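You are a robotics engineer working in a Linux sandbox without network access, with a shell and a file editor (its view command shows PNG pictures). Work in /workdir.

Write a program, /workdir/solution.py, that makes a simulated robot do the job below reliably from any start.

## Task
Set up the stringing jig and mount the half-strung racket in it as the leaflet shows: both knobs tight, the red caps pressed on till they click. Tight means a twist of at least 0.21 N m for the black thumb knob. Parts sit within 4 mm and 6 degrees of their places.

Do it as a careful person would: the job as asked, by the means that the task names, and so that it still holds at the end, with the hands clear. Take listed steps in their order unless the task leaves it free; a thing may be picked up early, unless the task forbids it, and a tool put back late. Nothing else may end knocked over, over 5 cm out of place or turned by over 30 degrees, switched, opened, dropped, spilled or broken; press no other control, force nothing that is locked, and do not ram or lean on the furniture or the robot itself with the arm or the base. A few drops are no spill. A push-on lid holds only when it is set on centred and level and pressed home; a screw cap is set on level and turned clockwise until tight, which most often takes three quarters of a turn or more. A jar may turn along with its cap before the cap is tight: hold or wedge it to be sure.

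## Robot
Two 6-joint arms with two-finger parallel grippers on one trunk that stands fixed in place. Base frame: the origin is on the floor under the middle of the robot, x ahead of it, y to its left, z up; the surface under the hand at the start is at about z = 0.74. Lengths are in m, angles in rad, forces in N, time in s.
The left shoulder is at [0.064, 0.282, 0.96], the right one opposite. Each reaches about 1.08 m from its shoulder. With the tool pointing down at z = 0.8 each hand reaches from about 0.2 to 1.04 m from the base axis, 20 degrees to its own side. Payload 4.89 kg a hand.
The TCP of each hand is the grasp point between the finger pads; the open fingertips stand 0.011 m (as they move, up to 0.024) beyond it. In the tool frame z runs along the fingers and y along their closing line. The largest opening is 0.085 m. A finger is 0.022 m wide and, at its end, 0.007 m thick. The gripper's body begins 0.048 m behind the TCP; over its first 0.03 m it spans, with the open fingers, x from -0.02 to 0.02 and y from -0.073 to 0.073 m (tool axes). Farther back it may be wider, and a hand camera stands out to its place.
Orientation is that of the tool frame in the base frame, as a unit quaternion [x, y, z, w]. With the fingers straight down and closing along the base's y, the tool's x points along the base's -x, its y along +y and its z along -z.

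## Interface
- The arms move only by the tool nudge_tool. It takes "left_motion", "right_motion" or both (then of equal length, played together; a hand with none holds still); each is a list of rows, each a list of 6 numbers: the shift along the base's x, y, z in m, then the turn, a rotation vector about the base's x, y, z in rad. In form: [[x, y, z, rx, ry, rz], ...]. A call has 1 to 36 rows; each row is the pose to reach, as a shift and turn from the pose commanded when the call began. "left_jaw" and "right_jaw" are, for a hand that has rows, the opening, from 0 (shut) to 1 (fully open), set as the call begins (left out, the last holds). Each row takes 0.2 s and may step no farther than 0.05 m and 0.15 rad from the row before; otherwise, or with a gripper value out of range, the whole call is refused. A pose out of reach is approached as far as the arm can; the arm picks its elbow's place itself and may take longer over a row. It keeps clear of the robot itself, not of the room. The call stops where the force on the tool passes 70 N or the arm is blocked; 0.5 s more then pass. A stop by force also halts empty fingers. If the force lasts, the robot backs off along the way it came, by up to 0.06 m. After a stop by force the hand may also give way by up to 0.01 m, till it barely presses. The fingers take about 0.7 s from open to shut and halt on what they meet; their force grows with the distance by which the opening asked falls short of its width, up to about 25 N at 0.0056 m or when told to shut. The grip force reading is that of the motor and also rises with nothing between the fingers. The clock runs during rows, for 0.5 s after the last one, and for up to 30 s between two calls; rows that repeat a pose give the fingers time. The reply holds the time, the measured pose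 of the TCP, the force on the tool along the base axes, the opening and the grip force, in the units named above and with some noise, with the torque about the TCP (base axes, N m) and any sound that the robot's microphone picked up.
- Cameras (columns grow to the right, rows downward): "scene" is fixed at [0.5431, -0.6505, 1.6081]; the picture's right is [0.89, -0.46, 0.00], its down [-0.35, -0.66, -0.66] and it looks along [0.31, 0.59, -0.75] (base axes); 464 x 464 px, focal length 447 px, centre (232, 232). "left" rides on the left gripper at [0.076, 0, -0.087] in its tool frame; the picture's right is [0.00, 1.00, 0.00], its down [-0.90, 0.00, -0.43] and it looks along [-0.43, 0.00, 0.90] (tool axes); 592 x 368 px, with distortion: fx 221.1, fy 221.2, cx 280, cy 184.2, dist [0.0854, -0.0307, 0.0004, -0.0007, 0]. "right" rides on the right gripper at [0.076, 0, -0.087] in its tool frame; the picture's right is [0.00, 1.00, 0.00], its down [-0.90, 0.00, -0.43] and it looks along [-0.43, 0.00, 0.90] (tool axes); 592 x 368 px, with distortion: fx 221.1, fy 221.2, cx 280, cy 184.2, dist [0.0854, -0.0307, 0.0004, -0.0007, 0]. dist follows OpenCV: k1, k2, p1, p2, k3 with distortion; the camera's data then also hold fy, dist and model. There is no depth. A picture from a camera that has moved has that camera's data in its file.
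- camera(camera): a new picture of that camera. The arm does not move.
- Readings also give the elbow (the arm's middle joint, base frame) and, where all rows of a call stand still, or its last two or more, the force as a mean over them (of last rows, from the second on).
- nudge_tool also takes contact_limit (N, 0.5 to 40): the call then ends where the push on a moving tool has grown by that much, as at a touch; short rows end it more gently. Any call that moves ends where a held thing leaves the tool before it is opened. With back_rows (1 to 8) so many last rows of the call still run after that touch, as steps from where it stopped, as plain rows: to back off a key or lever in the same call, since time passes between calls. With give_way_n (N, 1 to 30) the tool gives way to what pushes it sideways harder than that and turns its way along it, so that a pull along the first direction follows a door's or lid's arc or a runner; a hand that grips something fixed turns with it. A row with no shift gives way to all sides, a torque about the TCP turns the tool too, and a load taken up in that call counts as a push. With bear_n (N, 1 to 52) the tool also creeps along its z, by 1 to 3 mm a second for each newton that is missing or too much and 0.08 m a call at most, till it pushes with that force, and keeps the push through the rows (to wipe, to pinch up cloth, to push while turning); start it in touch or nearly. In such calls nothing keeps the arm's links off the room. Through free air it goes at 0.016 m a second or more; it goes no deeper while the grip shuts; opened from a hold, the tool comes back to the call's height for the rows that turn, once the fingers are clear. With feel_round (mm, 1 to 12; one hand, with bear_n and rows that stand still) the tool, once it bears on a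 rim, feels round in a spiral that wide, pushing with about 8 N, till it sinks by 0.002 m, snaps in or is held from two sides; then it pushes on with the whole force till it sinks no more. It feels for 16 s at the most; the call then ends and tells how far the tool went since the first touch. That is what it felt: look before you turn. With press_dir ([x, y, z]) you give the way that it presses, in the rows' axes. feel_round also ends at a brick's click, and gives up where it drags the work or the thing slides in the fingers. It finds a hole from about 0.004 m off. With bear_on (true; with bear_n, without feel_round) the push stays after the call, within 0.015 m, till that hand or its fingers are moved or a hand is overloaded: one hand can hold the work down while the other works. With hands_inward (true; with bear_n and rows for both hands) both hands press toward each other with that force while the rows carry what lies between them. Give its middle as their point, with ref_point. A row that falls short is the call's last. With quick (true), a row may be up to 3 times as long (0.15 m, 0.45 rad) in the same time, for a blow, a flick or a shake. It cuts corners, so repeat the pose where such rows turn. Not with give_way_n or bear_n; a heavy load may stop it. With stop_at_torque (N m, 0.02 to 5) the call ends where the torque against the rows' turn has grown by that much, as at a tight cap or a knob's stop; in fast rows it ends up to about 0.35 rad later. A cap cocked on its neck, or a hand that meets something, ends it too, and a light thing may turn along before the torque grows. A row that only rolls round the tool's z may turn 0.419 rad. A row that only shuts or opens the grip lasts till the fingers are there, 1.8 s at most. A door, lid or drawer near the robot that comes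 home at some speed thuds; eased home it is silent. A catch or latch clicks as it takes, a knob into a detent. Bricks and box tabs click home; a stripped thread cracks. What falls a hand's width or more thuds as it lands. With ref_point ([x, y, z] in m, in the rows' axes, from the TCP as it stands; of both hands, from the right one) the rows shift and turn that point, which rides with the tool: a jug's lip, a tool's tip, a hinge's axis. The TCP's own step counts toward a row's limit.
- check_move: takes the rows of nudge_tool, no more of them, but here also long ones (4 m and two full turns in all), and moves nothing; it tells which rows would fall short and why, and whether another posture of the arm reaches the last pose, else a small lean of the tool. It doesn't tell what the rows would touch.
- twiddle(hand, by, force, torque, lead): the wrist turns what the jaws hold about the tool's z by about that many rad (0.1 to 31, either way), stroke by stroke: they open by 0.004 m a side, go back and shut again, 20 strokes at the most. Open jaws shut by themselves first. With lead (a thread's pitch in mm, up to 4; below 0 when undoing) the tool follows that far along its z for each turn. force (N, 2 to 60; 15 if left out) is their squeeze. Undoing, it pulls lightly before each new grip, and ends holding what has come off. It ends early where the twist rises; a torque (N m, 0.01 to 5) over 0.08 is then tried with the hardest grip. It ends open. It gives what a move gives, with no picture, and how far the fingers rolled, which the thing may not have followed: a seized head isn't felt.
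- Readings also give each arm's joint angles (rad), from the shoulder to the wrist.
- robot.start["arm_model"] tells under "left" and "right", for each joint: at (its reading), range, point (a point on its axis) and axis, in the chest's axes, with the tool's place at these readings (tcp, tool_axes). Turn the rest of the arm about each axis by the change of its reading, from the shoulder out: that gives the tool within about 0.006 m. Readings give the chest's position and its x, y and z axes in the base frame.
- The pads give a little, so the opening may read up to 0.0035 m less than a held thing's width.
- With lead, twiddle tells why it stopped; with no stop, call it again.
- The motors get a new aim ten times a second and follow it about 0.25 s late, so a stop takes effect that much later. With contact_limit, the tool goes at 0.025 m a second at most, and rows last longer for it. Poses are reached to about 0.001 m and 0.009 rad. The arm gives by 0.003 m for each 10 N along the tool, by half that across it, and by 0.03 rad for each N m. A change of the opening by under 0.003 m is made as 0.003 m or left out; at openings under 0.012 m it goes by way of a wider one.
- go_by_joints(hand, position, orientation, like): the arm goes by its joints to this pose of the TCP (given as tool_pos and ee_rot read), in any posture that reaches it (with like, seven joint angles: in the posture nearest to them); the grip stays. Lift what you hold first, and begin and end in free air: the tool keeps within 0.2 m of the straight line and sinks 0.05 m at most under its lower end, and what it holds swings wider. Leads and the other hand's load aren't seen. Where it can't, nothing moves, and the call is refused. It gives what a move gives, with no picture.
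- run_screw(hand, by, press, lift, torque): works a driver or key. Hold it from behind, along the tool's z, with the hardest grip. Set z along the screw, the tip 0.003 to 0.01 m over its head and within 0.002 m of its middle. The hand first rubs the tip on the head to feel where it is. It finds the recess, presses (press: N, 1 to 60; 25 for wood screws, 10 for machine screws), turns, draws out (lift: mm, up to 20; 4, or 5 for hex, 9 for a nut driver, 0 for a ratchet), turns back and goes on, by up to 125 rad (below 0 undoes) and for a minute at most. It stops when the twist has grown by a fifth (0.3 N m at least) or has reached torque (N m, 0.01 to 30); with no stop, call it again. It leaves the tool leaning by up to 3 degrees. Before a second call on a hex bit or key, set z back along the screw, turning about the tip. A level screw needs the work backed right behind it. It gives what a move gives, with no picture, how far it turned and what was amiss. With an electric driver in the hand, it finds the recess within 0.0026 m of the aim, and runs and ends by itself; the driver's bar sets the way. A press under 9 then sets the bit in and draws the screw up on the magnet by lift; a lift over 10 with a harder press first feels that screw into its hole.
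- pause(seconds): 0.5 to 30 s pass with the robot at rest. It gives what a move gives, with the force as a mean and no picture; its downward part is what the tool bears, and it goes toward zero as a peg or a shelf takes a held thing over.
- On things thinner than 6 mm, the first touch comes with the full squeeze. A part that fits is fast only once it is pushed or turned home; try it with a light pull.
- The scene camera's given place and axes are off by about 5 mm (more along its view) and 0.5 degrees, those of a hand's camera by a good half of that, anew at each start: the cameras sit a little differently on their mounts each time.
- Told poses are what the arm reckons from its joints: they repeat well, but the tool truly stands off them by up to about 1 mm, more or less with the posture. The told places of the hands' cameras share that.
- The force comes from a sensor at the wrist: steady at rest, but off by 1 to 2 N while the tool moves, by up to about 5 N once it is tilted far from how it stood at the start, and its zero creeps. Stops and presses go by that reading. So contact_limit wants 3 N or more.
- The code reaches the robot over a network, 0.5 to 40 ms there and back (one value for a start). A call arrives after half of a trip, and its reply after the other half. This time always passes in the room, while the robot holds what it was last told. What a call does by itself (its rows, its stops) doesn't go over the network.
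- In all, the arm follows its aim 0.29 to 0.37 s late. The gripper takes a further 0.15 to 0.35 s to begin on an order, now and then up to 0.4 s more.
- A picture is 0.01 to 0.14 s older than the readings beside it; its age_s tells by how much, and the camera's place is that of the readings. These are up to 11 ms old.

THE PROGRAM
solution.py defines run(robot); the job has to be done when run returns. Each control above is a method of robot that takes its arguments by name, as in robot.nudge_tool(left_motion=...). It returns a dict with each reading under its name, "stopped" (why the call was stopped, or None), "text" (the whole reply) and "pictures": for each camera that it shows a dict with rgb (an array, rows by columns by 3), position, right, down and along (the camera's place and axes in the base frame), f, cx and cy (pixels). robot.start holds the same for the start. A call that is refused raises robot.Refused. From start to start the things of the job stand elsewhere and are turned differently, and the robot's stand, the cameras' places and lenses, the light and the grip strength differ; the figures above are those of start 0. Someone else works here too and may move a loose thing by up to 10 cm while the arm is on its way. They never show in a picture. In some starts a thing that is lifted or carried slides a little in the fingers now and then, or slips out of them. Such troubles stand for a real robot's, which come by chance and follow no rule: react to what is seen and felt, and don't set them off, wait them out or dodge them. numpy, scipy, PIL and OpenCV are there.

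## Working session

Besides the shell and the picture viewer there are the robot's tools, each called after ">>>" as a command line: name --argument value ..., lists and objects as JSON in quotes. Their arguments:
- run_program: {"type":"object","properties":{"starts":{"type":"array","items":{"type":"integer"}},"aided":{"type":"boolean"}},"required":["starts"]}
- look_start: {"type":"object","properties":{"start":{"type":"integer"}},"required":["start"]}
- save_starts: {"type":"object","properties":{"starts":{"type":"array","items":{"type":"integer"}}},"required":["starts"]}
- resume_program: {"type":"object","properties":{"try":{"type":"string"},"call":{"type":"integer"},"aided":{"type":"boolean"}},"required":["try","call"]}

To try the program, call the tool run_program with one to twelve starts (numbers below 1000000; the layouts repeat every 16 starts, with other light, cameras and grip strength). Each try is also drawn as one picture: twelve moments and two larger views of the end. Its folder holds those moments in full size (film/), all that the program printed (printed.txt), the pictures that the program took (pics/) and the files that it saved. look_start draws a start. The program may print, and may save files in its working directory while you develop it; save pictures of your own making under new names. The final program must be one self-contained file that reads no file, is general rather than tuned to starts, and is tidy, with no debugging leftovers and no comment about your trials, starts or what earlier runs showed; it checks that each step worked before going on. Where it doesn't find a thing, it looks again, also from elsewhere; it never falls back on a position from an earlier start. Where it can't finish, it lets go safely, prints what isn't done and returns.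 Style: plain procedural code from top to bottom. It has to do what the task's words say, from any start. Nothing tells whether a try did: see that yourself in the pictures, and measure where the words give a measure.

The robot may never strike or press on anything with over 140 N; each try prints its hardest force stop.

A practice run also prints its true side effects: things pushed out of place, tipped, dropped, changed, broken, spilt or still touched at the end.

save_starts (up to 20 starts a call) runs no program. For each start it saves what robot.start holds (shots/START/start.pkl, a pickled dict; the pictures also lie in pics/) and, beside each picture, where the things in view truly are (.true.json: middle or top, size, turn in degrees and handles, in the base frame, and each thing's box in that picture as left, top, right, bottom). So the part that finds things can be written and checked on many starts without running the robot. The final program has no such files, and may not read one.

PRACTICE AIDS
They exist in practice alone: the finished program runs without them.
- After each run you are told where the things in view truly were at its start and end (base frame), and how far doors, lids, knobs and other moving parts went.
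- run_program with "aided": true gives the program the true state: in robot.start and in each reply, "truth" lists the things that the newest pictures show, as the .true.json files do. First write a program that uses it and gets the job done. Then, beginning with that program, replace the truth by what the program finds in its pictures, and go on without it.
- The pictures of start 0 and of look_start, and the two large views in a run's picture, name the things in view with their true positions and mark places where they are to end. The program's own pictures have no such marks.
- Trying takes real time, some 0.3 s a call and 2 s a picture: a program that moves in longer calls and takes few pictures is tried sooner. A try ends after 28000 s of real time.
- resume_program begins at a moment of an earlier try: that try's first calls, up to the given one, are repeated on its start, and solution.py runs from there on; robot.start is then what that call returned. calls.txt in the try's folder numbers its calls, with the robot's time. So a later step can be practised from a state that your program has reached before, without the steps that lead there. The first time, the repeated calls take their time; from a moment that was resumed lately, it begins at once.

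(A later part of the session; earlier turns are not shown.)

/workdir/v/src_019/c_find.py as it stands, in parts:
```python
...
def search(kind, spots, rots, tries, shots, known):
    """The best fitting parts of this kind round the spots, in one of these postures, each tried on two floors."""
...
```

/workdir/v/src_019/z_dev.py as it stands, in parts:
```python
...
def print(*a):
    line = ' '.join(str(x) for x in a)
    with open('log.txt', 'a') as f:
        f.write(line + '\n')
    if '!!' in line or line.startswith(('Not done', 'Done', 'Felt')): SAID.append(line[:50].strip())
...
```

```bash
cd /workdir && python - <<'E'
import glob,re
for f in sorted(glob.glob('runs/01[2-9]*/log.txt')):
    L=open(f).read().splitlines();kind=''
    for i,l in enumerate(L):
        if l.startswith('PICK'): kind=l[5:].split(' at')[0]
        if 'feel_round' in l:
            prev=[x for x in L[:i] if x.startswith('  #')][-2:]
            z=lambda x: re.search(r'-> \[\s*\S+\s+\S+\s+([\d.]+)',x).group(1) if '->' in x else '-'
            F=lambda x: re.sub(' +',' ',re.search(r'F\[(.*?)\]',x).group(1))
            nxt=next((x for x in L[i:] if 'left to go' in x),'')
            print(f[5:16],kind,re.search(r"limit': (\d)",prev[1]).group(1) if 'limit' in prev[1] else '-',z(prev[1]),'F',F(prev[1]),'->',z(l),'F',F(l),l.split(']')[-1][-45:],L[i+1].split(':')[-1],nxt[13:].strip())
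E
```

```text
012_start32 end post 4 0.9114 F -0.5 -1.1 0.5 -> 0.8314 F -0.8 -0.9 -0.7    [0.0002, -0.0009, -0.0802] -0.1
012_start32 side post 4 0.8305 F  0.1 -1.3 0.8 -> 0.8106 F  0. -0.1 0.8 nk and bears again, or is held from two sides  [-0.0014, 0.0017, -0.0199] 0.9
012_start32 cap 4 0.8635 F -0.1 -0.8 -0.8 -> 0.8551 F -0.9 0.6 0.3 nk and bears again, or is held from two sides  [0.0014, -0.0023, 0.0004] 1.6
012_start32 cap 4 0.8622 F  1.6 0.6 -1.3 -> 0.8539 F -0.2 0. -0.7 nk and bears again, or is held from two sides  [0.0034, 0.0006, 0.0005] 2.4
012_start33 end post 4 0.9066 F -0.2 0.6 -1.1 -> 0.827 F  0.1 0.5 -0.3    [-0.0003, 0.0, -0.0687] 0.6
012_start33 side post 4 0.8295 F 0.1 0.1 0.3 -> 0.8095 F -0.3 -0.1 0.4 nk and bears again, or is held from two sides  [0.0018, 0.0004, -0.02] -0.2
012_start33 disc 4 0.8724 F 0.2 0. 0.7 -> 0.8481 F  0.1 -0.2 1.4 nk and bears again, or is held from two sides  [-0.0013, 0.0, -0.0244] -0.0
012_start37 side post 4 0.8277 F  1. 0.9 -1.  -> 0.8093 F 0.6 5.9 6.5    [0.0003, -0.001, -0.0004] -1.2
012_start37 side post 4 0.8308 F 1.6 1. 1.  -> 0.8109 F 1.2 1.1 1.2 nk and bears again, or is held from two sides  [-0.0007, -0.0011, -0.0199] -0.7
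012_start37 side post 4 0.8233 F  1. -0.3 -0.6 -> 0.8081 F  0.6 -1.3 8.3    [-0.0004, 0.0002, -0.0001] -0.5
012_start37 disc 4 0.872 F 0.5 0.6 0.6 -> 0.8479 F 0. 0.2 0.9 nk and bears again, or is held from two sides  [-0.0005, 0.002, -0.0245] 1.5
012_start37 disc 6 0.8601 F  0.1 -0.4 0.1 -> 0.8478 F  0.8 -1.4 0.9 nk and bears again, or is held from two sides  [-0.0005, -0.0005, -0.0001] -0.4
012_start37 cap 4 0.8588 F 1.8 1.2 1.4 -> 0.8467 F 2.5 0.8 3.9 nk and bears again, or is held from two sides  [0.0026, -0.0004, -0.0119] 0.7
012_start38 end post 6 0.8977 F 0. 0.1 2.  -> 0.82 F 0.2 0.4 4.9    [-0.0003, 0.0001, -0.0776] 1.5
012_start38 side post 4 0.831 F -0.3 0.5 2.1 -> 0.8111 F -0.2 0.7 2.2 nk and bears again, or is held from two sides  [-0.0019, 0.0007, -0.0198] 2.3
012_start38 side post 4 0.8295 F -0.3 0. 1.8 -> 0.8099 F -0.6 0.1 0.5 nk and bears again, or is held from two sides  [0.0004, 0.0012, -0.0197] 1.7
012_start38 shaft rest 4 0.8359 F 0.3 1. 2.4 -> 0.8161 F -0.2 0.9 2.1 nk and bears again, or is held from two sides  [0.0016, 0.0014, -0.0196] 0.9
012_start38 disc 4 0.874 F -1. 0.3 0.1 -> 0.8499 F -1.3 0.8 -0.1 nk and bears again, or is held from two sides  [-0.0012, 0.0008, -0.0244] 1.5
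012_start38 disc 6 0.8604 F  0.7 -1. 3.8 -> 0.8479 F  1.7 -0.8 4.1 nk and bears again, or is held from two sides  [-0.0005, 0.0001, -0.0124] -0.5
012_start38 spool 4 0.8205 F -0.4 -0.1 -0.7 -> 0.7864 F -0.3 0.2 1.  nk and bears again, or is held from two sides  [0.0001, -0.0001, -0.0006] -1.1
012_start39 end post 6 0.8382 F  0.8 0.9 -0.3 -> 0.8185 F -0.6 -0.4 0.5 nk and bears again, or is held from two sides  [0.0007, 0.0006, -0.0003] 0.6
012_start39 side post 4 0.8286 F 0.3 0.9 0.6 -> 0.8083 F 0.1 0.7 1.  nk and bears again, or is held from two sides  [0.0017, 0.0001, -0.02] 0.5
012_start39 shaft rest 4 0.8339 F 1.2 0.8 3.3 -> 0.8144 F 0.1 0.9 2.3 nk and bears again, or is held from two sides  [0.0029, 0.0031, -0.0194] -0.2
012_start39 disc 4 0.872 F  0.7 -2. 0.8 -> 0.8603 F  0.8 -1.2 2.  nk and bears again, or is held from two sides  [-0.0008, 0.0002, -0.0113] 0.8
012_start39 disc 6 0.8603 F  1. -1.3 2.  -> 0.8482 F  0. -2.5 3.4 nk and bears again, or is held from two sides  [0.001, 0.0002, -0.0001] 0.8
013_start36 end post 6 0.8971 F -0.3 0. 0.4 -> 0.8198 F -1.7 -0.6 3.2    [0.0011, 0.0004, -0.0774] -0.5
013_start36 side post 4 0.8307 F -0.1 0.2 0.  -> 0.8108 F -0.5 -0.5 0.5 nk and bears again, or is held from two sides  [0.0005, 0.0007, -0.0199] 0.2
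013_start36 side post 4 0.8281 F -1.7 -0.2 -2.1 -> 0.8106 F -0.7 2.9 6.1    [-0.0008, 0.0004, -0.0001] 0.4
013_start36 side post 4 0.8277 F  0.9 -1.1 1.5 -> 0.808 F  2. -1.2 1.  nk and bears again, or is held from two sides  [0.0026, -0.0004, -0.0198] -0.8
013_start36 side post 4 0.8248 F  1.5 0.4 -0.8 -> 0.8078 F -7.2 -6. 10.7    [0.0007, 0.001, 0.0002] 0.6
013_start36 disc 4 0.872 F -1.2 -0.1 0.8 -> 0.8482 F -0.8 -0.9 1.2 nk and bears again, or is held from two sides  [-0.0007, 0.0003, -0.0124] 0.7
013_start36 cap 4 0.8633 F -0.5 -1.1 -1.  -> 0.8549 F  0.1 0.3 -0.4 nk and bears again, or is held from two sides  [-0.0024, -0.0003, 0.0] 2.1
013_start42 end post 6 0.8647 F  2.2 -0.5 -0.8 -> 0.819 F  0.5 -1. 1.9 nk and bears again, or is held from two sides  [0.0012, 0.0005, -0.0008] -3.0
013_start42 end post 6 0.8962 F -0.1 -0.2 -1.1 -> 0.8199 F -0.5 -0.5 3.5    [-0.0009, 0.0002, -0.0002] -0.0
013_start42 side post 4 0.8297 F 0.5 0.2 1.3 -> 0.8097 F 0.3 0.4 0.8 nk and bears again, or is held from two sides  [-0.0017, 0.0, -0.02] 0.1
013_start42 side post 4 0.8272 F 1. 0.9 1.2 -> 0.8074 F 0.6 0.7 0.7 nk and bears again, or is held from two sides  [0.0026, 0.0022, -0.0199] -1.0
013_start42 disc 6 0.8596 F 0.7 0.5 1.  -> 0.8479 F  1.9 -0.2 1.3 nk and bears again, or is held from two sides  [-0.0007, 0.0008, 0.0] 0.5
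013_start44 end post 6 0.8968 F  0.1 -0.7 -1.4 -> 0.8201 F  0.8 -0.6 -0.2 nk and bears again, or is held from two sides  [-0.0005, -0.0003, -0.0001] -0.7
013_start44 end post 6 0.897 F -0.2 -1.1 0.7 -> 0.8194 F -1. -0.7 0.2 nk and bears again, or is held from two sides  [-0.0007, -0.0001, -0.0002] -0.6
013_start44 side post 4 0.8305 F  0.1 -0.4 -0.5 -> 0.8107 F  0.3 -1.1 -0.4 nk and bears again, or is held from two sides  [0.0013, 0.0005, -0.0199] 0.0
013_start44 side post 4 0.8305 F  0.5 -0.5 -0.6 -> 0.8103 F -0.4 -1.3 -0.5 nk and bears again, or is held from two sides  [-0.001, 0.0004, -0.02] -0.2
013_start44 side post 4 0.8278 F -0.5 -1. 1.1 -> 0.8081 F -1. -0.2 1.4 nk and bears again, or is held from two sides  [0.0014, 0.0002, -0.02] 0.1
013_start44 disc 4 0.8722 F  0.8 -0.6 0.8 -> 0.8474 F  0.1 -0.5 1.7 nk and bears again, or is held from two sides  [-0.0005, 0.0016, -0.0246] 1.3
013_start44 disc 4 0.872 F -0.4 -0.8 -0.8 -> 0.8482 F  0.7 -0.5 0.4 nk and bears again, or is held from two sides  [-0.0009, 0.0, -0.0002] 0.3
013_start44 cap 4 0.8628 F 0.2 0.8 0.  -> 0.8545 F 1.6 1.1 0.5 nk and bears again, or is held from two sides  [-0.0037, 0.0, 0.0001] 2.3
013_start45 side post 4 0.8307 F  0. 0.6 -0.4 -> 0.8111 F -0.4 0.4 0.3 nk and bears again, or is held from two sides  [-0.0011, 0.0008, -0.0197] 0.3
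013_start45 side post 4 0.8287 F  0.5 0.4 -1.2 -> 0.8092 F  1.3 1.7 -0.2 nk and bears again, or is held from two sides  [0.0, -0.0012, 0.0001] 0.5
013_start45 disc 6 0.861 F -1. 0.4 -0.6 -> 0.8482 F -1.4 0.2 0.5 nk and bears again, or is held from two sides  [0.0, -0.0008, -0.0124] -1.0
013_start45 disc 4 0.8703 F  0.8 -0.3 1.6 -> 0.8466 F -0.9 0.7 4.3 nk and bears again, or is held from two sides  [0.0007, 0.0001, -0.0002] -0.5
013_start45 cap 4 0.8649 F  0.6 0.3 -1.  -> 0.8557 F -1.7 0.5 0.3 nk and bears again, or is held from two sides  [0.0044, 0.0004, 0.0] 1.4
013_start46 side post 4 0.8303 F 1. 0. 0.2 -> 0.8104 F  0.4 -0.2 -0.6 nk and bears again, or is held from two sides  [-0.0018, 0.0009, -0.02] 0.8
013_start46 side post 4 0.827 F -0.6 -1.8 0.2 -> 0.8072 F -1.1 -1.7 0.4 nk and bears again, or is held from two sides  [0.002, 0.0022, -0.0197] -0.5
013_start55 end post 6 0.8969 F -0.9 0.3 2.2 -> 0.8193 F -1.5 -0.2 2.  nk and bears again, or is held from two sides  [0.0009, -0.0004, -0.0775] -0.9
013_start55 end post 6 0.897 F  0.1 -0.5 0.7 -> 0.8194 F -0.2 -0.6 0.6 nk and bears again, or is held from two sides  [-0.0004, 0.0003, -0.0001] -0.3
013_start55 side post 4 0.8295 F -1. -0.6 -0.7 -> 0.8116 F  0.2 -1. 4.3    [-0.0014, 0.0001, -0.0001] -0.1
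013_start55 shaft rest 4 0.8353 F  0.6 -3.5 2.  -> 0.8149 F  0.7 -3.1 3.  nk and bears again, or is held from two sides  [0.0019, 0.0034, -0.02] -1.7
013_start55 clamp 4 0.8197 F  0.5 0.2 -0.4 -> 0.8133 F 2.8 0.2 5.     [-0.0007, 0.0014, -0.0002] -2.8
013_start55 disc 4 0.8716 F -0.1 -2.1 -1.4 -> 0.8485 F  0.2 -1.1 0.3 nk and bears again, or is held from two sides  [-0.0004, 0.0002, -0.0125] -1.1
013_start55 cap 4 0.8656 F -0.8 -0.8 1.4 -> 0.8553 F -0.4 -0.9 2.7 nk and bears again, or is held from two sides  [-0.0035, 0.0012, -0.0004] 2.4
013_start55 cap 4 0.8606 F -3.9 -2. 4.1 -> 0.848 F -4.1 -2.4 5.4 nk and bears again, or is held from two sides  [0.0037, -0.0007, -0.0125] 1.0
014_start58 end post 4 0.9087 F -0.9 0.5 -0.6 -> 0.8288 F -1.2 0. -1.4    TOUCH -0.1
014_start58 end post 4 0.908 F -0.1 -0.1 0.4 -> 0.8277 F -0.3 -0.2 -1.     [0.0, -0.0001, -0.0802] 0.9
014_start58 side post 4 0.848 F -0.4 -0.2 0.  -> 0.8278 F -0.2 -0.2 -0.2 nk and bears again, or is held from two sides  [0.0005, -0.0002, -0.0198] 0.6
014_start58 side post 4 0.8301 F -0.2 -0.5 1.  -> 0.8103 F -0.2 -1. 0.7 nk and bears again, or is held from two sides  [-0.0021, 0.0002, -0.0199] 1.5
014_start58 side post 4 0.8276 F 1.3 0.7 0.  -> 0.8075 F  1. 0.8 -0.1 nk and bears again, or is held from two sides  [0.0005, 0.0018, -0.0199] 0.2
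014_start58 knob 4 0.8769 F  2.6 0.5 -1.4 -> 0.8715 F -0.4 -0.9 0.9 nk and bears again, or is held from two sides  [0.0001, 0.0001, 0.0] 5.6
014_start58 cap 4 0.8625 F  0.1 -2.5 -0.8 -> 0.8549 F  0.5 -1.3 0.1 nk and bears again, or is held from two sides  [0.0, -0.0022, 0.0003] 1.9
014_start62 end post 4 0.9102 F  0.4 -0.8 0.8 -> 0.83 F  0.3 -0.4 -1.7    [-0.0009, 0.0008, -0.0803] -0.5
014_start62 side post 4 0.8307 F  1. -0.8 1.3 -> 0.8106 F  0.6 -0.5 0.  nk and bears again, or is held from two sides  [-0.0025, 0.0009, -0.0199] 0.5
014_start62 side post 4 0.8293 F  0. 0.7 -1.1 -> 0.8115 F -1.8 -0.9 5.1    [-0.0007, 0.0004, -0.0002] 0.2
014_start62 side post 4 0.8269 F  1.6 1.8 -1.1 -> 0.8067 F  0.7 1.3 -1.2 nk and bears again, or is held from two sides  [0.0017, 0.0016, -0.0201] -1.3
014_start62 clamp 4 0.8211 F -0.1 -0.3 0.7 -> 0.814 F  0.5 -0.3 0.2 nk and bears again, or is held from two sides  [0.0015, -0.0004, -0.007] 0.1
014_start62 disc 4 0.8665 F -1.2 -0.9 0.4 -> 0.8429 F  0.7 -1.4 2.9 nk and bears again, or is held from two sides  [-0.0004, 0.0002, -0.0237] -1.4
014_start62 knob 4 0.8838 F  0. -0.4 1.5 -> 0.8772 F  0.9 -0.3 2.5 nk and bears again, or is held from two sides  [0.0001, -0.0005, -0.0065] 5.3
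014_start62 cap 4 0.8634 F  1. -0.9 1.1 -> 0.8546 F -0.3 -0.9 1.3 nk and bears again, or is held from two sides  [0.003, 0.0, 0.0002] 1.7
014_start62 spool 6 0.7954 F  0.2 -0.4 -0.7 -> 0.7865 F -2.1 9.9 5.     [-0.0011, 0.0007, -0.0012] 0.1
014_start63 end post 6 0.8396 F -0.8 0.2 -0.8 -> 0.8198 F  1.7 1.6 -0.1 nk and bears again, or is held from two sides  [-0.001, -0.0002, -0.0003] 1.9
014_start63 end post 6 0.8967 F 0.8 0. 1.3 -> 0.819 F -0.4 -1.1 0.4 nk and bears again, or is held from two sides  [0.0002, 0.0005, -0.0003] 0.7
014_start63 side post 4 0.8306 F 1. 0. 0.8 -> 0.8103 F  0.2 -0.4 0.5 nk and bears again, or is held from two sides  [-0.0018, 0.0002, -0.0201] 1.3
014_start63 side post 4 0.8301 F 0.8 0.3 0.4 -> 0.81 F 0.4 1.1 0.1 nk and bears again, or is held from two sides  [-0.0011, -0.0006, 0.0001] 2.4
014_start63 clamp 4 0.8199 F -0.1 -0.4 -0.1 -> 0.8138 F -0.2 -0.4 0.3 nk and bears again, or is held from two sides  [0.0004, -0.0001, -0.0062] -2.7
014_start63 clamp 4 0.8201 F -1.4 -0.8 -0.8 -> 0.8138 F 2.8 2.7 6.4    [-0.0014, -0.0011, -0.001] -0.6
014_start63 disc 6 0.8609 F -0.7 -1.1 0.1 -> 0.8481 F  2.2 -9.3 6.3    [0.0, -0.0012, -0.0009] -0.1
014_start63 knob 4 0.8776 F 0.2 0.2 0.7 -> 0.8715 F -0.4 0.4 1.1 nk and bears again, or is held from two sides  [0.0015, -0.0012, -0.0062] 6.5
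014_start63 cap 4 0.8682 F -1.7 -0.1 0.  -> 0.8558 F -1.6 0.2 1.8 nk and bears again, or is held from two sides  [0.003, 0.0008, -0.0124] 1.1
014_start63 spool 4 0.8213 F 0.4 0.2 0.1 -> 0.7869 F 0.3 0.5 0.4 nk and bears again, or is held from two sides  [-0.0003, -0.0017, -0.0343] -1.0
014_start64 end post 6 0.8489 F -1. -0.1 -1.4 -> 0.8203 F -0.4 -0.3 0.6 nk and bears again, or is held from two sides  [-0.0006, -0.0001, -0.0224] 1.3
014_start64 end post 6 0.8997 F -0.6 -1.7 0.5 -> 0.8224 F -1.2 -2.1 0.4 nk and bears again, or is held from two sides  [0.0006, -0.0006, -0.0774] -1.1
014_start64 side post 4 0.8285 F -0.3 -0.9 0.8 -> 0.8084 F  0.3 -0.6 -0.4 nk and bears again, or is held from two sides  [0.0014, 0.0012, -0.02] 0.6
014_start64 clamp 4 0.821 F 0.4 0. 0.9 -> 0.8139 F -0.2 -0.1 0.5 nk and bears again, or is held from two sides  [0.0003, -0.0013, -0.0067] -0.7
014_start64 disc 4 0.8726 F 0.3 0.4 1.2 -> 0.8606 F 0.1 0.1 1.7 nk and bears again, or is held from two sides  [-0.0004, -0.0006, -0.0119] 0.1
014_start64 disc 6 0.8606 F 0.3 0.4 1.6 -> 0.8481 F -0.5 0.2 1.  nk and bears again, or is held from two sides  [-0.0001, -0.0003, -0.0124] 0.1
014_start64 cap 4 0.8656 F  1.3 -0.4 1.1 -> 0.8533 F 1.1 0.1 2.2 nk and bears again, or is held from two sides  [0.0022, 0.0, -0.0123] 1.5
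014_start64 spool 4 0.8212 F  0.4 -0.8 0.4 -> 0.7873 F -0.5 -0.5 1.6 nk and bears again, or is held from two sides  [-0.0012, -0.0024, -0.0341] 0.2
014_start70 end post 6 0.8967 F -0.6 1.2 -1.1 -> 0.8196 F -1.1 1.1 2.7    [-0.0012, -0.0002, -0.0003] 0.4
014_start70 end post 6 0.8971 F -0.4 0.4 0.3 -> 0.8195 F -1.3 -0.7 1.2 nk and bears again, or is held from two sides  [-0.0013, 0.0001, -0.0003] -0.2
014_start70 side post 4 0.8311 F -0.4 -0.2 1.4 -> 0.811 F 0.4 0.2 0.  nk and bears again, or is held from two sides  [0.0022, 0.0014, -0.02] 0.5
014_start70 side post 4 0.8312 F -1.2 0.9 0.6 -> 0.8114 F -0.2 0.8 0.4 nk and bears again, or is held from two sides  [-0.0021, 0.0012, -0.0199] 0.1
014_start70 side post 4 0.8271 F -0.9 0.2 -0.6 -> 0.8095 F -0.5 0. 0.5 nk and bears again, or is held from two sides  [-0.0011, -0.0002, 0.0] 0.7
014_start70 side post 4 0.8286 F  0.1 -0.2 0.7 -> 0.8088 F -0.8 -0.8 0.6 nk and bears again, or is held from two sides  [0.0014, 0.0006, -0.02] -0.0
014_start70 shaft rest 4 0.8349 F -1.1 2.2 -0.5 -> 0.8232 F -1.1 2.9 0.  nk and bears again, or is held from two sides  [0.0, 0.0003, -0.0118] -0.3
014_start70 shaft rest 6 0.8231 F 1. 2.8 0.2 -> 0.8156 F 0.2 1.8 0.2 nk and bears again, or is held from two sides  [0.0024, 0.0037, -0.0072] -0.3
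014_start70 disc 6 0.8597 F -2. 0.7 1.3 -> 0.8472 F -1.3 0.3 1.7 nk and bears again, or is held from two sides  [-0.0006, 0.0001, -0.0124] -0.3
014_start70 cap 4 0.8639 F -0.1 0.7 0.4 -> 0.8556 F  0.6 -0.9 1.9 nk and bears again, or is held from two sides  [-0.0001, 0.002, 0.0] 2.2
014_start70 spool 4 0.8205 F -1.3 -0.6 0.8 -> 0.7864 F -1.2 -0.7 1.2 nk and bears again, or is held from two sides  [-0.0015, -0.002, -0.0341] -0.0
014_start73 end post 6 0.897 F -0.4 0.4 0.1 -> 0.8192 F -0.5 0.4 3.1    [-0.0001, 0.0004, -0.0775] -0.0
014_start73 side post 4 0.8308 F  0.8 -0.5 0.4 -> 0.8105 F -0.3 -1.5 1.2 nk and bears again, or is held from two sides  [-0.002, 0.0016, -0.0202] 0.4
014_start73 side post 4 0.8284 F  1.1 -0.8 0.8 -> 0.8081 F  0.3 -0.7 1.2 nk and bears again, or is held from two sides  [0.0012, 0.0008, -0.02] 0.8
014_start73 shaft rest 4 0.8339 F  0.6 -0.9 -0.3 -> 0.8136 F  0.5 -2.3 -1.1 nk and bears again, or is held from two sides  [0.0024, 0.0003, -0.0199] -1.4
< truncated lines 110-191 >
....6 -> 0.8671 F -2.3 -1.4 6.3    [-0.0004, 0.0037, -0.0001] 14.9 !! NOT SUNK cap
016_start72 cap 4 0.867 F  0. -0.6 0.9 -> 0.8652 F -2.5 -1.1 4.5    [-0.0003, 0.0041, -0.0019] 13.0 !! NOT SUNK cap
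016_start72 cap 6 0.8651 F -0.6 -0.8 3.5 -> 0.8652 F -4.7 -0.7 8.4    [-0.0005, 0.0037, 0.0] 13.0 !! NOT SUNK cap
016_start72 cap 4 0.8661 F -0.9 0.2 0.2 -> 0.8657 F -3.3 -1.8 8.4    [-0.0007, 0.0037, -0.0004] 15.1 !! NOT SUNK cap
016_start72 cap 4 0.8658 F -0.4 -0.8 0.5 -> 0.8657 F -3.7 -1.2 8.3    [-0.0002, 0.0034, -0.0001] 15.3 !! NOT SUNK cap
016_start72 cap 4 0.8656 F -1.1 -0.4 0.7 -> 0.8655 F -2.8 -0.9 6.8    [0.0001, 0.0035, -0.0001] 15.0 !! NOT SUNK cap
016_start72 cap 4 0.8656 F -1. -0.1 0.2 -> 0.8644 F -3.6 0.5 6.4    [0.0009, 0.003, -0.0012] 13.2 !! NOT SUNK cap
016_start72 cap 6 0.8643 F -1.7 0.5 3.  -> 0.8633 F -2.9 2.4 7.8    [0.0032, 0.0, -0.0009] 13.2 !! NOT SUNK cap
016_start72 cap 4 0.8634 F -0.4 0.4 0.8 -> 0.8622 F -2. 2.8 5.5    [0.003, 0.0001, -0.0012] 13.2 !! NOT SUNK cap
016_start72 cap 6 0.8622 F -0.8 1.5 2.3 -> 0.862 F -1.9 3.3 7.1    [0.0029, 0.0003, -0.0001] 13.2 !! NOT SUNK cap
016_start72 cap 4 0.862 F -0.1 -0.1 0.7 -> 0.8619 F -2.4 2.2 7.6    [0.0029, 0.0002, 0.0] 14.3 !! NOT SUNK cap
016_start72 cap 4 0.8669 F -0.7 1.5 0.5 -> 0.8663 F -0.8 3.4 6.4    [0.003, 0.0003, -0.0008] 13.9 !! NOT SUNK cap
016_start72 cap 4 0.8662 F -1. 1.1 0.3 -> 0.865 F -1.5 2.1 5.6    [0.0029, 0.0001, -0.0011] 12.8 !! NOT SUNK cap
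016_start72 cap 6 0.8649 F -0.6 1.5 2.9 -> 0.8648 F -1.5 2.7 6.9    [0.0027, 0.0004, -0.0001] 12.8 !! NOT SUNK cap
016_start72 cap 4 0.8651 F -0.9 0.8 0.4 -> 0.8648 F -2.3 3.8 6.9    [0.0025, -0.0001, -0.0001] 14.0 !! NOT SUNK cap
016_start72 cap 4 0.8666 F -1.4 0.7 0.5 -> 0.8658 F -3. 3. 6.6    [0.0028, 0.0006, -0.001] 14.2 !! NOT SUNK cap
016_start72 cap 4 0.8657 F -1.4 0.8 0.4 -> 0.8655 F -2.6 3.2 6.7    [0.0029, 0.0001, -0.0002] 14.9 !! NOT SUNK cap
016_start72 cap 4 0.8655 F -0.8 0.5 1.  -> 0.8653 F -2.6 2.6 7.2    [0.0029, 0.0002, -0.0002] 15.0 !! NOT SUNK cap
016_start72 cap 4 0.8672 F -1.6 1.1 0.5 -> 0.8665 F -3.1 1.1 7.1    [0.0, 0.0031, -0.001] 13.0 !! NOT SUNK cap
016_start72 cap 4 0.8665 F -1.6 1.4 0.4 -> 0.8651 F -2.6 -2.2 8.2    [-0.0025, 0.0012, -0.0014] 12.6 !! NOT SUNK cap
016_start72 cap 6 0.8645 F -2.1 0.5 2.  -> 0.8645 F -4.2 -0.5 7.9    [-0.0007, 0.0036, 0.0] 12.6 !! NOT SUNK cap
016_start72 cap 4 0.8646 F -1.2 0.8 0.5 -> 0.8643 F -4.1 0.1 7.7    [-0.0002, 0.0032, 0.0] 13.9 !! NOT SUNK cap
016_start72 cap 4 0.8688 F -0.2 -1.6 1.6 -> 0.8686 F -2.8 2.1 8.6    [0.0027, 0.0006, -0.0003] 13.7 !! NOT SUNK cap
016_start72 cap 4 0.8686 F -0.7 -0.4 1.9 -> 0.8684 F -2.8 1.4 8.2    [0.0025, 0.0005, -0.0002] 13.5 !! NOT SUNK cap
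016_start72 cap 4 0.8686 F -1. -0.6 1.3 -> 0.8683 F -2.6 1.6 8.8    [0.0024, 0.0003, -0.0001] 13.5 !! NOT SUNK cap
016_start72 cap 4 0.8677 F -2.2 1.7 0.8 -> 0.8664 F -5.1 0.5 7.4    [-0.0002, 0.0032, -0.0013] 12.5 !! NOT SUNK cap
016_start72 cap 6 0.8663 F -2.6 0.6 3.3 -> 0.8654 F -2.6 -0.8 6.7    [-0.0031, 0.0014, -0.0011] 12.5 !! NOT SUNK cap
016_start72 cap 4 0.8656 F -2.5 1.7 0.9 -> 0.8654 F -5.3 0.9 7.7    [-0.0003, 0.0028, 0.0] 14.3 !! NOT SUNK cap
016_start72 cap 4 0.8655 F -2.1 1.6 1.  -> 0.8654 F -4.5 1.4 8.     [-0.0007, 0.003, 0.0] 14.1 !! NOT SUNK cap
016_start72 cap 4 0.8691 F -0.8 0. 0.9 -> 0.8686 F -4.7 -1.8 11.     [-0.0008, 0.0028, -0.0008] 14.5 !! NOT SUNK cap
016_start72 cap 4 0.8683 F -1.2 -0.3 0.8 -> 0.8677 F -3.6 -2.5 9.5    [-0.0005, 0.0035, -0.0008] 14.4 !! NOT SUNK cap
016_start72 cap 4 0.8675 F -1.1 0.2 1.  -> 0.8667 F -3.5 -0.5 9.5    [-0.001, 0.0034, -0.0008] 14.2 !! NOT SUNK cap
016_start72 cap 4 0.8668 F -1.5 -0.3 2.1 -> 0.8661 F -0.3 -3.7 8.1    [-0.003, 0.0008, -0.0008] 13.3 !! NOT SUNK cap
016_start72 cap 4 0.8663 F -0.9 -0.6 1.8 -> 0.8663 F -4.1 -2.1 8.4    [-0.0005, 0.0033, 0.0001] 14.4 !! NOT SUNK cap
016_start72 cap 4 0.8663 F -1.3 -1. 1.9 -> 0.8665 F -2.4 -3.1 8.1    [-0.0008, 0.0033, 0.0] 14.1 !! NOT SUNK cap
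016_start72 cap 4 0.8676 F -1.2 -0.1 1.2 -> 0.8668 F -4.6 -2.5 10.     [-0.0013, 0.0027, -0.0007] 14.6 !! NOT SUNK cap
016_start72 cap 4 0.8669 F -1.4 -0.4 2.  -> 0.8662 F -3.9 -0.7 8.1    [-0.0008, 0.003, -0.0006] 14.3 !! NOT SUNK cap
016_start72 cap 4 0.8663 F -1.4 -0.8 1.1 -> 0.8659 F -4.8 -2.5 9.4    [-0.0008, 0.0029, 0.0] 15.6 !! NOT SUNK cap
016_start72 spool 4 0.8202 F -0.2 0.7 0.3 -> 0.7858 F -0.7 0.4 -0.1 nk and bears again, or is held from two sides  [-0.0008, -0.0006, -0.0336] -1.2
016_start75 end post 6 0.8978 F 1.3 1.8 0.7 -> 0.8201 F 1.5 1.3 0.8 nk and bears again, or is held from two sides  [-0.0003, -0.0004, -0.0774] -0.2
016_start77 end post 6 0.8501 F  0.5 1.3 -1.1 -> 0.8163 F -0.5 1.7 1.  nk and bears again, or is held from two sides  [0.003, 0.0015, -0.0017] -2.5
016_start77 side post 4 0.8304 F -0.7 0.5 1.5 -> 0.8102 F -1.6 -0.4 1.3 nk and bears again, or is held from two sides  [-0.0032, 0.0006, -0.0201] -0.2
016_start77 cap 4 0.8721 F -0.8 0.4 0.9 -> 0.8708 F -2.4 0.3 9.1    [0.0023, 0.0011, -0.0012] 15.0 !! NOT SUNK cap
016_start77 cap 6 0.8693 F -1. 0.3 0.  -> 0.8684 F -3.7 -2.5 9.9    [0.0009, 0.0021, -0.0001] 15.0 !! NOT SUNK cap
016_start77 cap 4 0.8683 F -1. 0. 0.1 -> 0.8683 F -2.9 -1.8 8.6    [0.0005, 0.0024, -0.0001] 17.2 !! NOT SUNK cap
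016_start77 cap 4 0.8718 F -1.3 -0.4 1.1 -> 0.8709 F -3.2 -0.4 7.9    [0.003, 0.0015, -0.0012] 16.9 !! NOT SUNK cap
016_start77 cap 4 0.8706 F -1.4 -0.2 0.9 -> 0.8693 F -3.8 1.7 8.5    [0.003, 0.0012, -0.0012] 15.6 !! NOT SUNK cap
016_start77 cap 6 0.8689 F -1.8 0.9 2.  -> 0.8679 F -3.3 0.1 7.5    [0.0022, 0.0014, -0.0009] 15.6 !! NOT SUNK cap
016_start77 cap 4 0.8709 F -0.4 0.8 0.4 -> 0.8707 F -4.1 1.7 7.8    [0.0029, 0.0014, -0.0004] 16.8 !! NOT SUNK cap
016_start77 cap 4 0.871 F -0.6 1.3 0.9 -> 0.8704 F -3.3 -2.5 8.2    [0.0008, 0.0023, -0.0002] 17.5 !! NOT SUNK cap
016_start77 cap 4 0.8704 F -0.6 -0.2 0.8 -> 0.8701 F 1.6 0.9 7.4    [-0.0016, -0.0018, -0.0003] 17.3 !! NOT SUNK cap
016_start77 cap 4 0.87 F -1. 0.3 0.6 -> 0.87 F  1.5 -1.4 8.2    [-0.002, -0.0002, 0.0] 17.1 !! NOT SUNK cap
016_start77 cap 4 0.8699 F  0.3 -0.1 1.2 -> 0.8697 F  2. -2. 8.7    [-0.0022, 0.0003, -0.0002] 17.5 !! NOT SUNK cap
016_start77 cap 4 0.8721 F -0.5 0.2 1.  -> 0.8717 F -0.9 -2.2 7.6    [-0.001, 0.0021, -0.0002] 17.8 !! NOT SUNK cap
016_start77 cap 4 0.8717 F -0.2 0.9 1.6 -> 0.8711 F  0.9 -0.4 8.     [-0.0022, 0.0, -0.0005] 17.4 !! NOT SUNK cap
016_start77 cap 4 0.8708 F -0.9 1.3 0.6 -> 0.8708 F  1.6 -1.6 7.7    [-0.0024, 0.0004, -0.0002] 17.7 !! NOT SUNK cap
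016_start77 cap 4 0.8705 F -0.8 0.9 0.  -> 0.8704 F  0.3 -0.6 7.6    [-0.0025, 0.0001, -0.0004] 17.5 !! NOT SUNK cap
016_start77 cap 4 0.8707 F -0.8 1.3 1.2 -> 0.8706 F -2.9 -2.8 9.7    [-0.001, 0.0019, -0.0001] 17.6 !! NOT SUNK cap
016_start77 cap 4 0.8702 F -2. 0.8 0.4 -> 0.87 F  0.2 -2.8 7.8    [-0.0025, -0.0004, -0.0002] 17.5 !! NOT SUNK cap
016_start77 cap 4 0.8715 F -0.9 0.8 1.2 -> 0.8712 F  1.1 -1.2 7.3    [-0.0025, 0.0002, -0.0002] 18.0 !! NOT SUNK cap
016_start77 cap 4 0.8711 F -0.6 0. 0.9 -> 0.8708 F 0.6 0.3 8.5    [-0.0025, 0.0001, -0.0004] 17.9 !! NOT SUNK cap
016_start77 cap 4 0.8712 F -1.1 0.2 0.7 -> 0.8711 F -2.4 -1.7 8.1    [0.001, 0.0022, -0.0002] 18.0 !! NOT SUNK cap
016_start77 cap 4 0.8708 F -1.2 0.7 1.2 -> 0.8703 F -3. -2.5 9.2    [0.0006, 0.002, -0.0002] 17.1 !! NOT SUNK cap
016_start77 cap 4 0.8721 F -1.6 -0.2 1.5 -> 0.87 F -4.3 1.9 9.4    [0.0027, 0.0014, -0.0016] 13.9 !! NOT SUNK cap
016_start77 cap 6 0.8699 F -1.7 -0.3 1.5 -> 0.8682 F -3.7 2.1 8.4    [0.0027, 0.0014, -0.0016] 13.9 !! NOT SUNK cap
016_start77 cap 4 0.8682 F -2. 0.6 1.4 -> 0.8671 F -4. -0.9 9.     [0.0012, 0.0026, -0.0008] 16.4 !! NOT SUNK cap
016_start77 cap 6 0.8672 F -1.7 -0.1 1.8 -> 0.8664 F -0.8 -2.9 8.3    [-0.0021, 0.0018, -0.0005] 16.4 !! NOT SUNK cap
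016_start77 cap 4 0.8664 F -1.3 0.9 1.9 -> 0.8664 F -4.5 0.9 9.2    [0.0022, 0.0017, -0.0001] 17.8 !! NOT SUNK cap
016_start77 cap 4 0.8722 F -1.4 0. 0.6 -> 0.8707 F  0.2 -2.1 8.7    [-0.0024, 0.0001, -0.0014] 16.0 !! NOT SUNK cap
016_start77 cap 6 0.8701 F -1. -0.1 0.7 -> 0.8699 F -3.6 -1.9 8.4    [-0.0003, 0.0025, -0.0004] 16.0 !! NOT SUNK cap
016_start77 cap 4 0.8698 F -1.4 0.5 1.3 -> 0.8696 F -3.4 -2.6 9.6    [-0.0009, 0.0022, -0.0001] 18.4 !! NOT SUNK cap
016_start77 cap 4 0.8718 F -1.7 0.4 1.4 -> 0.8695 F -2.9 -3.2 8.4    [-0.0005, 0.0023, -0.002] 15.8 !! NOT SUNK cap
016_start77 cap 6 0.8697 F -1.5 -1. 1.7 -> 0.8691 F 1.5 1. 8.1    [-0.0018, -0.0018, -0.0003] 15.8 !! NOT SUNK cap
016_start77 cap 4 0.8695 F -1.5 1.1 1.6 -> 0.8694 F  0.2 -2.1 7.5    [-0.0021, 0.0007, 0.0001] 18.3 !! NOT SUNK cap
016_start77 cap 4 0.8718 F -1.6 0.9 0.4 -> 0.8714 F -1.9 -1.8 8.9    [-0.0017, 0.0007, -0.0002] 19.3 !! NOT SUNK cap
016_start77 cap 4 0.8712 F -1.8 1.2 1.  -> 0.8714 F -5. 2.1 7.1    [0.0026, 0.0011, 0.0001] 18.7 !! NOT SUNK cap
016_start77 spool 4 0.8126 F -0.6 1. -2.  -> 0.7784 F -0.6 0.6 -1.3 nk and bears again, or is held from two sides  [-0.0011, -0.0019, -0.034] -0.2
017_start18 clamp 4 0.8192 F -0.6 0.4 -0.8 -> 0.8124 F -1.9 -4. 7.7    [-0.0008, 0.0007, -0.0014] -2.3
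019_start84 end post 6 0.8978 F  0.4 -0.7 0.2 -> 0.8202 F  0. -0.8 0.6 nk and bears again, or is held from two sides  [-0.0006, 0.0002, -0.0775] -1.0
019_start84 end post 6 0.8966 F 0. 0.5 1.1 -> 0.8194 F -0.4 0.4 0.8 nk and bears again, or is held from two sides  [-0.0002, -0.0005, -0.0001] -0.5
019_start84 side post 4 0.8303 F  0. -0.8 -0.2 -> 0.8105 F  0.3 -1. 0.4 nk and bears again, or is held from two sides  [0.002, 0.0002, -0.02] -0.1
019_start84 side post 4 0.8272 F -2.5 2.4 -0.3 -> 0.8074 F -2.1 1.9 -0.5 nk and bears again, or is held from two sides  [0.0031, 0.0014, -0.0199] -0.4
019_start84 disc 4 0.8715 F -1.8 -0.5 0.  -> 0.8466 F -2.5 -0.7 -0.1 nk and bears again, or is held from two sides  [-0.001, -0.0008, -0.0245] -0.9
019_start84 disc 4 0.8723 F  0.3 0.5 -0.6 -> 0.8485 F  1.6 -0.1 1.1 nk and bears again, or is held from two sides  [-0.0012, -0.0001, 0.0] -0.1
019_start84 knob 4 0.877 F  0.4 -0.3 0.5 -> 0.8706 F  0.5 -0.6 0.6 nk and bears again, or is held from two sides  [-0.0013, -0.0001, -0.0064] 6.2
019_start84 cap 4 0.8626 F  0.3 -1.3 -0.5 -> 0.8546 F  1.2 -1.1 0.4 nk and bears again, or is held from two sides  [-0.0018, -0.001, -0.0001] 1.1
019_start85 end post 6 0.8965 F 0.1 1.1 0.7 -> 0.8191 F -1.2 0.5 3.7    [-0.0007, 0.0008, -0.0774] 0.2
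019_start85 disc 4 0.8728 F -0.9 0.1 2.7 -> 0.8485 F -0.6 0.1 3.2 nk and bears again, or is held from two sides  [0.0, -0.0021, -0.0244] 1.0
019_start85 cap 4 0.8631 F -1. 1. -0.2 -> 0.8557 F  0.8 0.2 -0.3 nk and bears again, or is held from two sides  [-0.0017, 0.0011, 0.0002] 1.9
019_start85 cap 4 0.8563 F -0.6 2.4 0.7 -> 0.8469 F -9.4 3.3 8.8    [0.0033, -0.0005, -0.0003] 0.8
019_start87 end post 4 0.9104 F  0.6 -0.7 1.4 -> 0.8301 F  2.1 -0.5 -0.8    [0.0004, 0.0017, -0.0801] -0.3
019_start87 side post 4 0.83 F  0.5 -0.1 1.  -> 0.8103 F  0.7 -0.1 0.4 nk and bears again, or is held from two sides  [0.0024, 0.0012, -0.0198] 0.6
019_start87 side post 4 0.8306 F 0.5 0. 1.  -> 0.8106 F -0.3 -0.3 0.7 nk and bears again, or is held from two sides  [-0.0014, 0.002, -0.0199] -0.2
019_start87 side post 4 0.8284 F -0.2 0.4 -0.1 -> 0.8085 F -1. 0.1 0.3 nk and bears again, or is held from two sides  [0.0018, 0.0009, -0.0199] -1.0
019_start87 shaft rest 4 0.8351 F 1.2 0.4 2.  -> 0.8151 F 0.4 0. 2.8 nk and bears again, or is held from two sides  [0.003, 0.003, -0.0198] -1.2
019_start87 clamp 4 0.8202 F  0.3 -0.3 -1.  -> 0.8149 F -0.4 0. 6.9    [-0.0008, 0.0001, 0.0001] 1.0
019_start87 clamp 4 0.8191 F -1. 0.6 -1.8 -> 0.8134 F -1.1 0.2 -0.2 nk and bears again, or is held from two sides  [0.0009, -0.0009, -0.0054] -0.1
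019_start87 knob 4 0.8767 F -0.2 0.7 -1.5 -> 0.8708 F 19.8 10.3 -0.2    [-0.0078, -0.0025, -0.0006] 4.7
019_start87 knob 4 0.8886 F  0.3 0.3 -28.5 -> 0.8685 F  -2.1 -0.7 -26.5 nk and bears again, or is held from two sides  [0.0003, -0.0089, -0.0203] 0.4
019_start87 knob 4 0.8853 F  3.1 -2.9 -25.3 -> 0.8755 F  3.1 -3.2 -26.3 nk and bears again, or is held from two sides  [0.0, -0.0038, -0.0096] 4.8
019_start87 knob 4 0.8886 F  -1.8 0.9 -28.  -> 0.8743 F  -2. 0.8 -26.6 nk and bears again, or is held from two sides  [-0.0004, -0.0058, -0.0131] 1.7
019_start87 knob 4 0.8912 F  -1.4 -9.7 -20.3 -> 0.8739 F 3.1 2.1 6.7    [-0.001, -0.0001, -0.0012] -4.6
019_start87 cap 4 0.8631 F  0.5 0.3 -0.1 -> 0.8552 F -1.3 0.6 1.3 nk and bears again, or is held from two sides  [0.0023, -0.0005, 0.0001] 1.6
019_start91 end post 6 0.8966 F -0.3 -0.8 1.  -> 0.8192 F -1.2 -0.3 0.1 nk and bears again, or is held from two sides  [0.0006, 0.0009, -0.0772] -0.7
019_start91 side post 4 0.8313 F  1. 0.6 -1.5 -> 0.8115 F  1. 0.4 -1.5 nk and bears again, or is held from two sides  [0.0008, 0.0003, -0.0198] 2.4
019_start91 disc 4 0.8707 F  1. 1.5 -0.4 -> 0.8474 F 1. 0.9 1.9 nk and bears again, or is held from two sides  [-0.0007, -0.0001, -0.0121] 0.6
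019_start91 knob 4 0.8776 F  0.4 -0.1 1.4 -> 0.8711 F 1.4 0.7 0.9 nk and bears again, or is held from two sides  [-0.0032, -0.0005, -0.0065] 5.0
019_start91 cap 4 0.8646 F  0.6 -1.3 0.8 -> 0.854 F -0.7 -2.7 2.  nk and bears again, or is held from two sides  [0.0018, 0.0008, 0.0001] -0.6
019_start92 side post 4 0.8318 F -0.4 0.5 1.2 -> 0.8116 F -0.4 0.3 1.2 nk and bears again, or is held from two sides  [0.002, 0.0004, -0.02] -0.6
019_start92 side post 4 0.8302 F 0. 0.7 1.4 -> 0.8099 F -0.6 0.5 0.9 nk and bears again, or is held from two sides  [-0.0019, 0.0005, -0.0201] -0.2
019_start92 side post 4 0.8301 F -0.5 -0.6 0.3 -> 0.8099 F -0.8 -0.2 0.9 nk and bears again, or is held from two sides  [0.0014, 0.0, -0.02] -0.3
019_start92 clamp 4 0.8235 F -0.4 0.1 -1.4 -> 0.8167 F 5.2 0.5 5.4    [-0.0022, -0.0001, -0.0012] -1.2
019_start92 disc 4 0.8723 F -0.1 0.7 0.9 -> 0.8485 F -0.7 0.4 1.7 nk and bears again, or is held from two sides  [0.0007, 0.0004, -0.0124] 1.9
019_start92 disc 4 0.8714 F  0.4 -1.2 0.1 -> 0.8474 F  0.1 -1. 0.7 nk and bears again, or is held from two sides  [0.0002, -0.0005, -0.0003] 1.2
019_start92 knob 4 0.8776 F -0.4 0.5 0.7 -> 0.8715 F -0.2 0.2 1.7 nk and bears again, or is held from two sides  [0.0001, 0.0, 0.0] 6.3
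019_start93 end post 6 0.8968 F 0.4 1.3 0.1 -> 0.8202 F 1. 1. 1.3 nk and bears again, or is held from two sides  [-0.0008, -0.0004, -0.0002] 0.1
019_start93 side post 4 0.8287 F 0. 0.5 1.3 -> 0.8086 F -0.2 0.4 2.1 nk and bears again, or is held from two sides  [0.0012, -0.0003, -0.02] 0.5
019_start93 disc 4 0.873 F -0.5 -0.8 0.5 -> 0.8488 F -0.6 -1.1 1.  nk and bears again, or is held from two sides  [0.0004, 0.0018, -0.0244] 0.8
019_start93 disc 4 0.8711 F -1.1 -0.2 -0.8 -> 0.8465 F -1.5 -0.6 -0.8 nk and bears again, or is held from two sides  [0.0005, 0.0, -0.0241] 0.1
019_start93 cap 4 0.8628 F  0.4 -0.6 0.  -> 0.8542 F -0.2 0.5 0.6 nk and bears again, or is held from two sides  [-0.0001, -0.0014, 0.0002] 1.6
```

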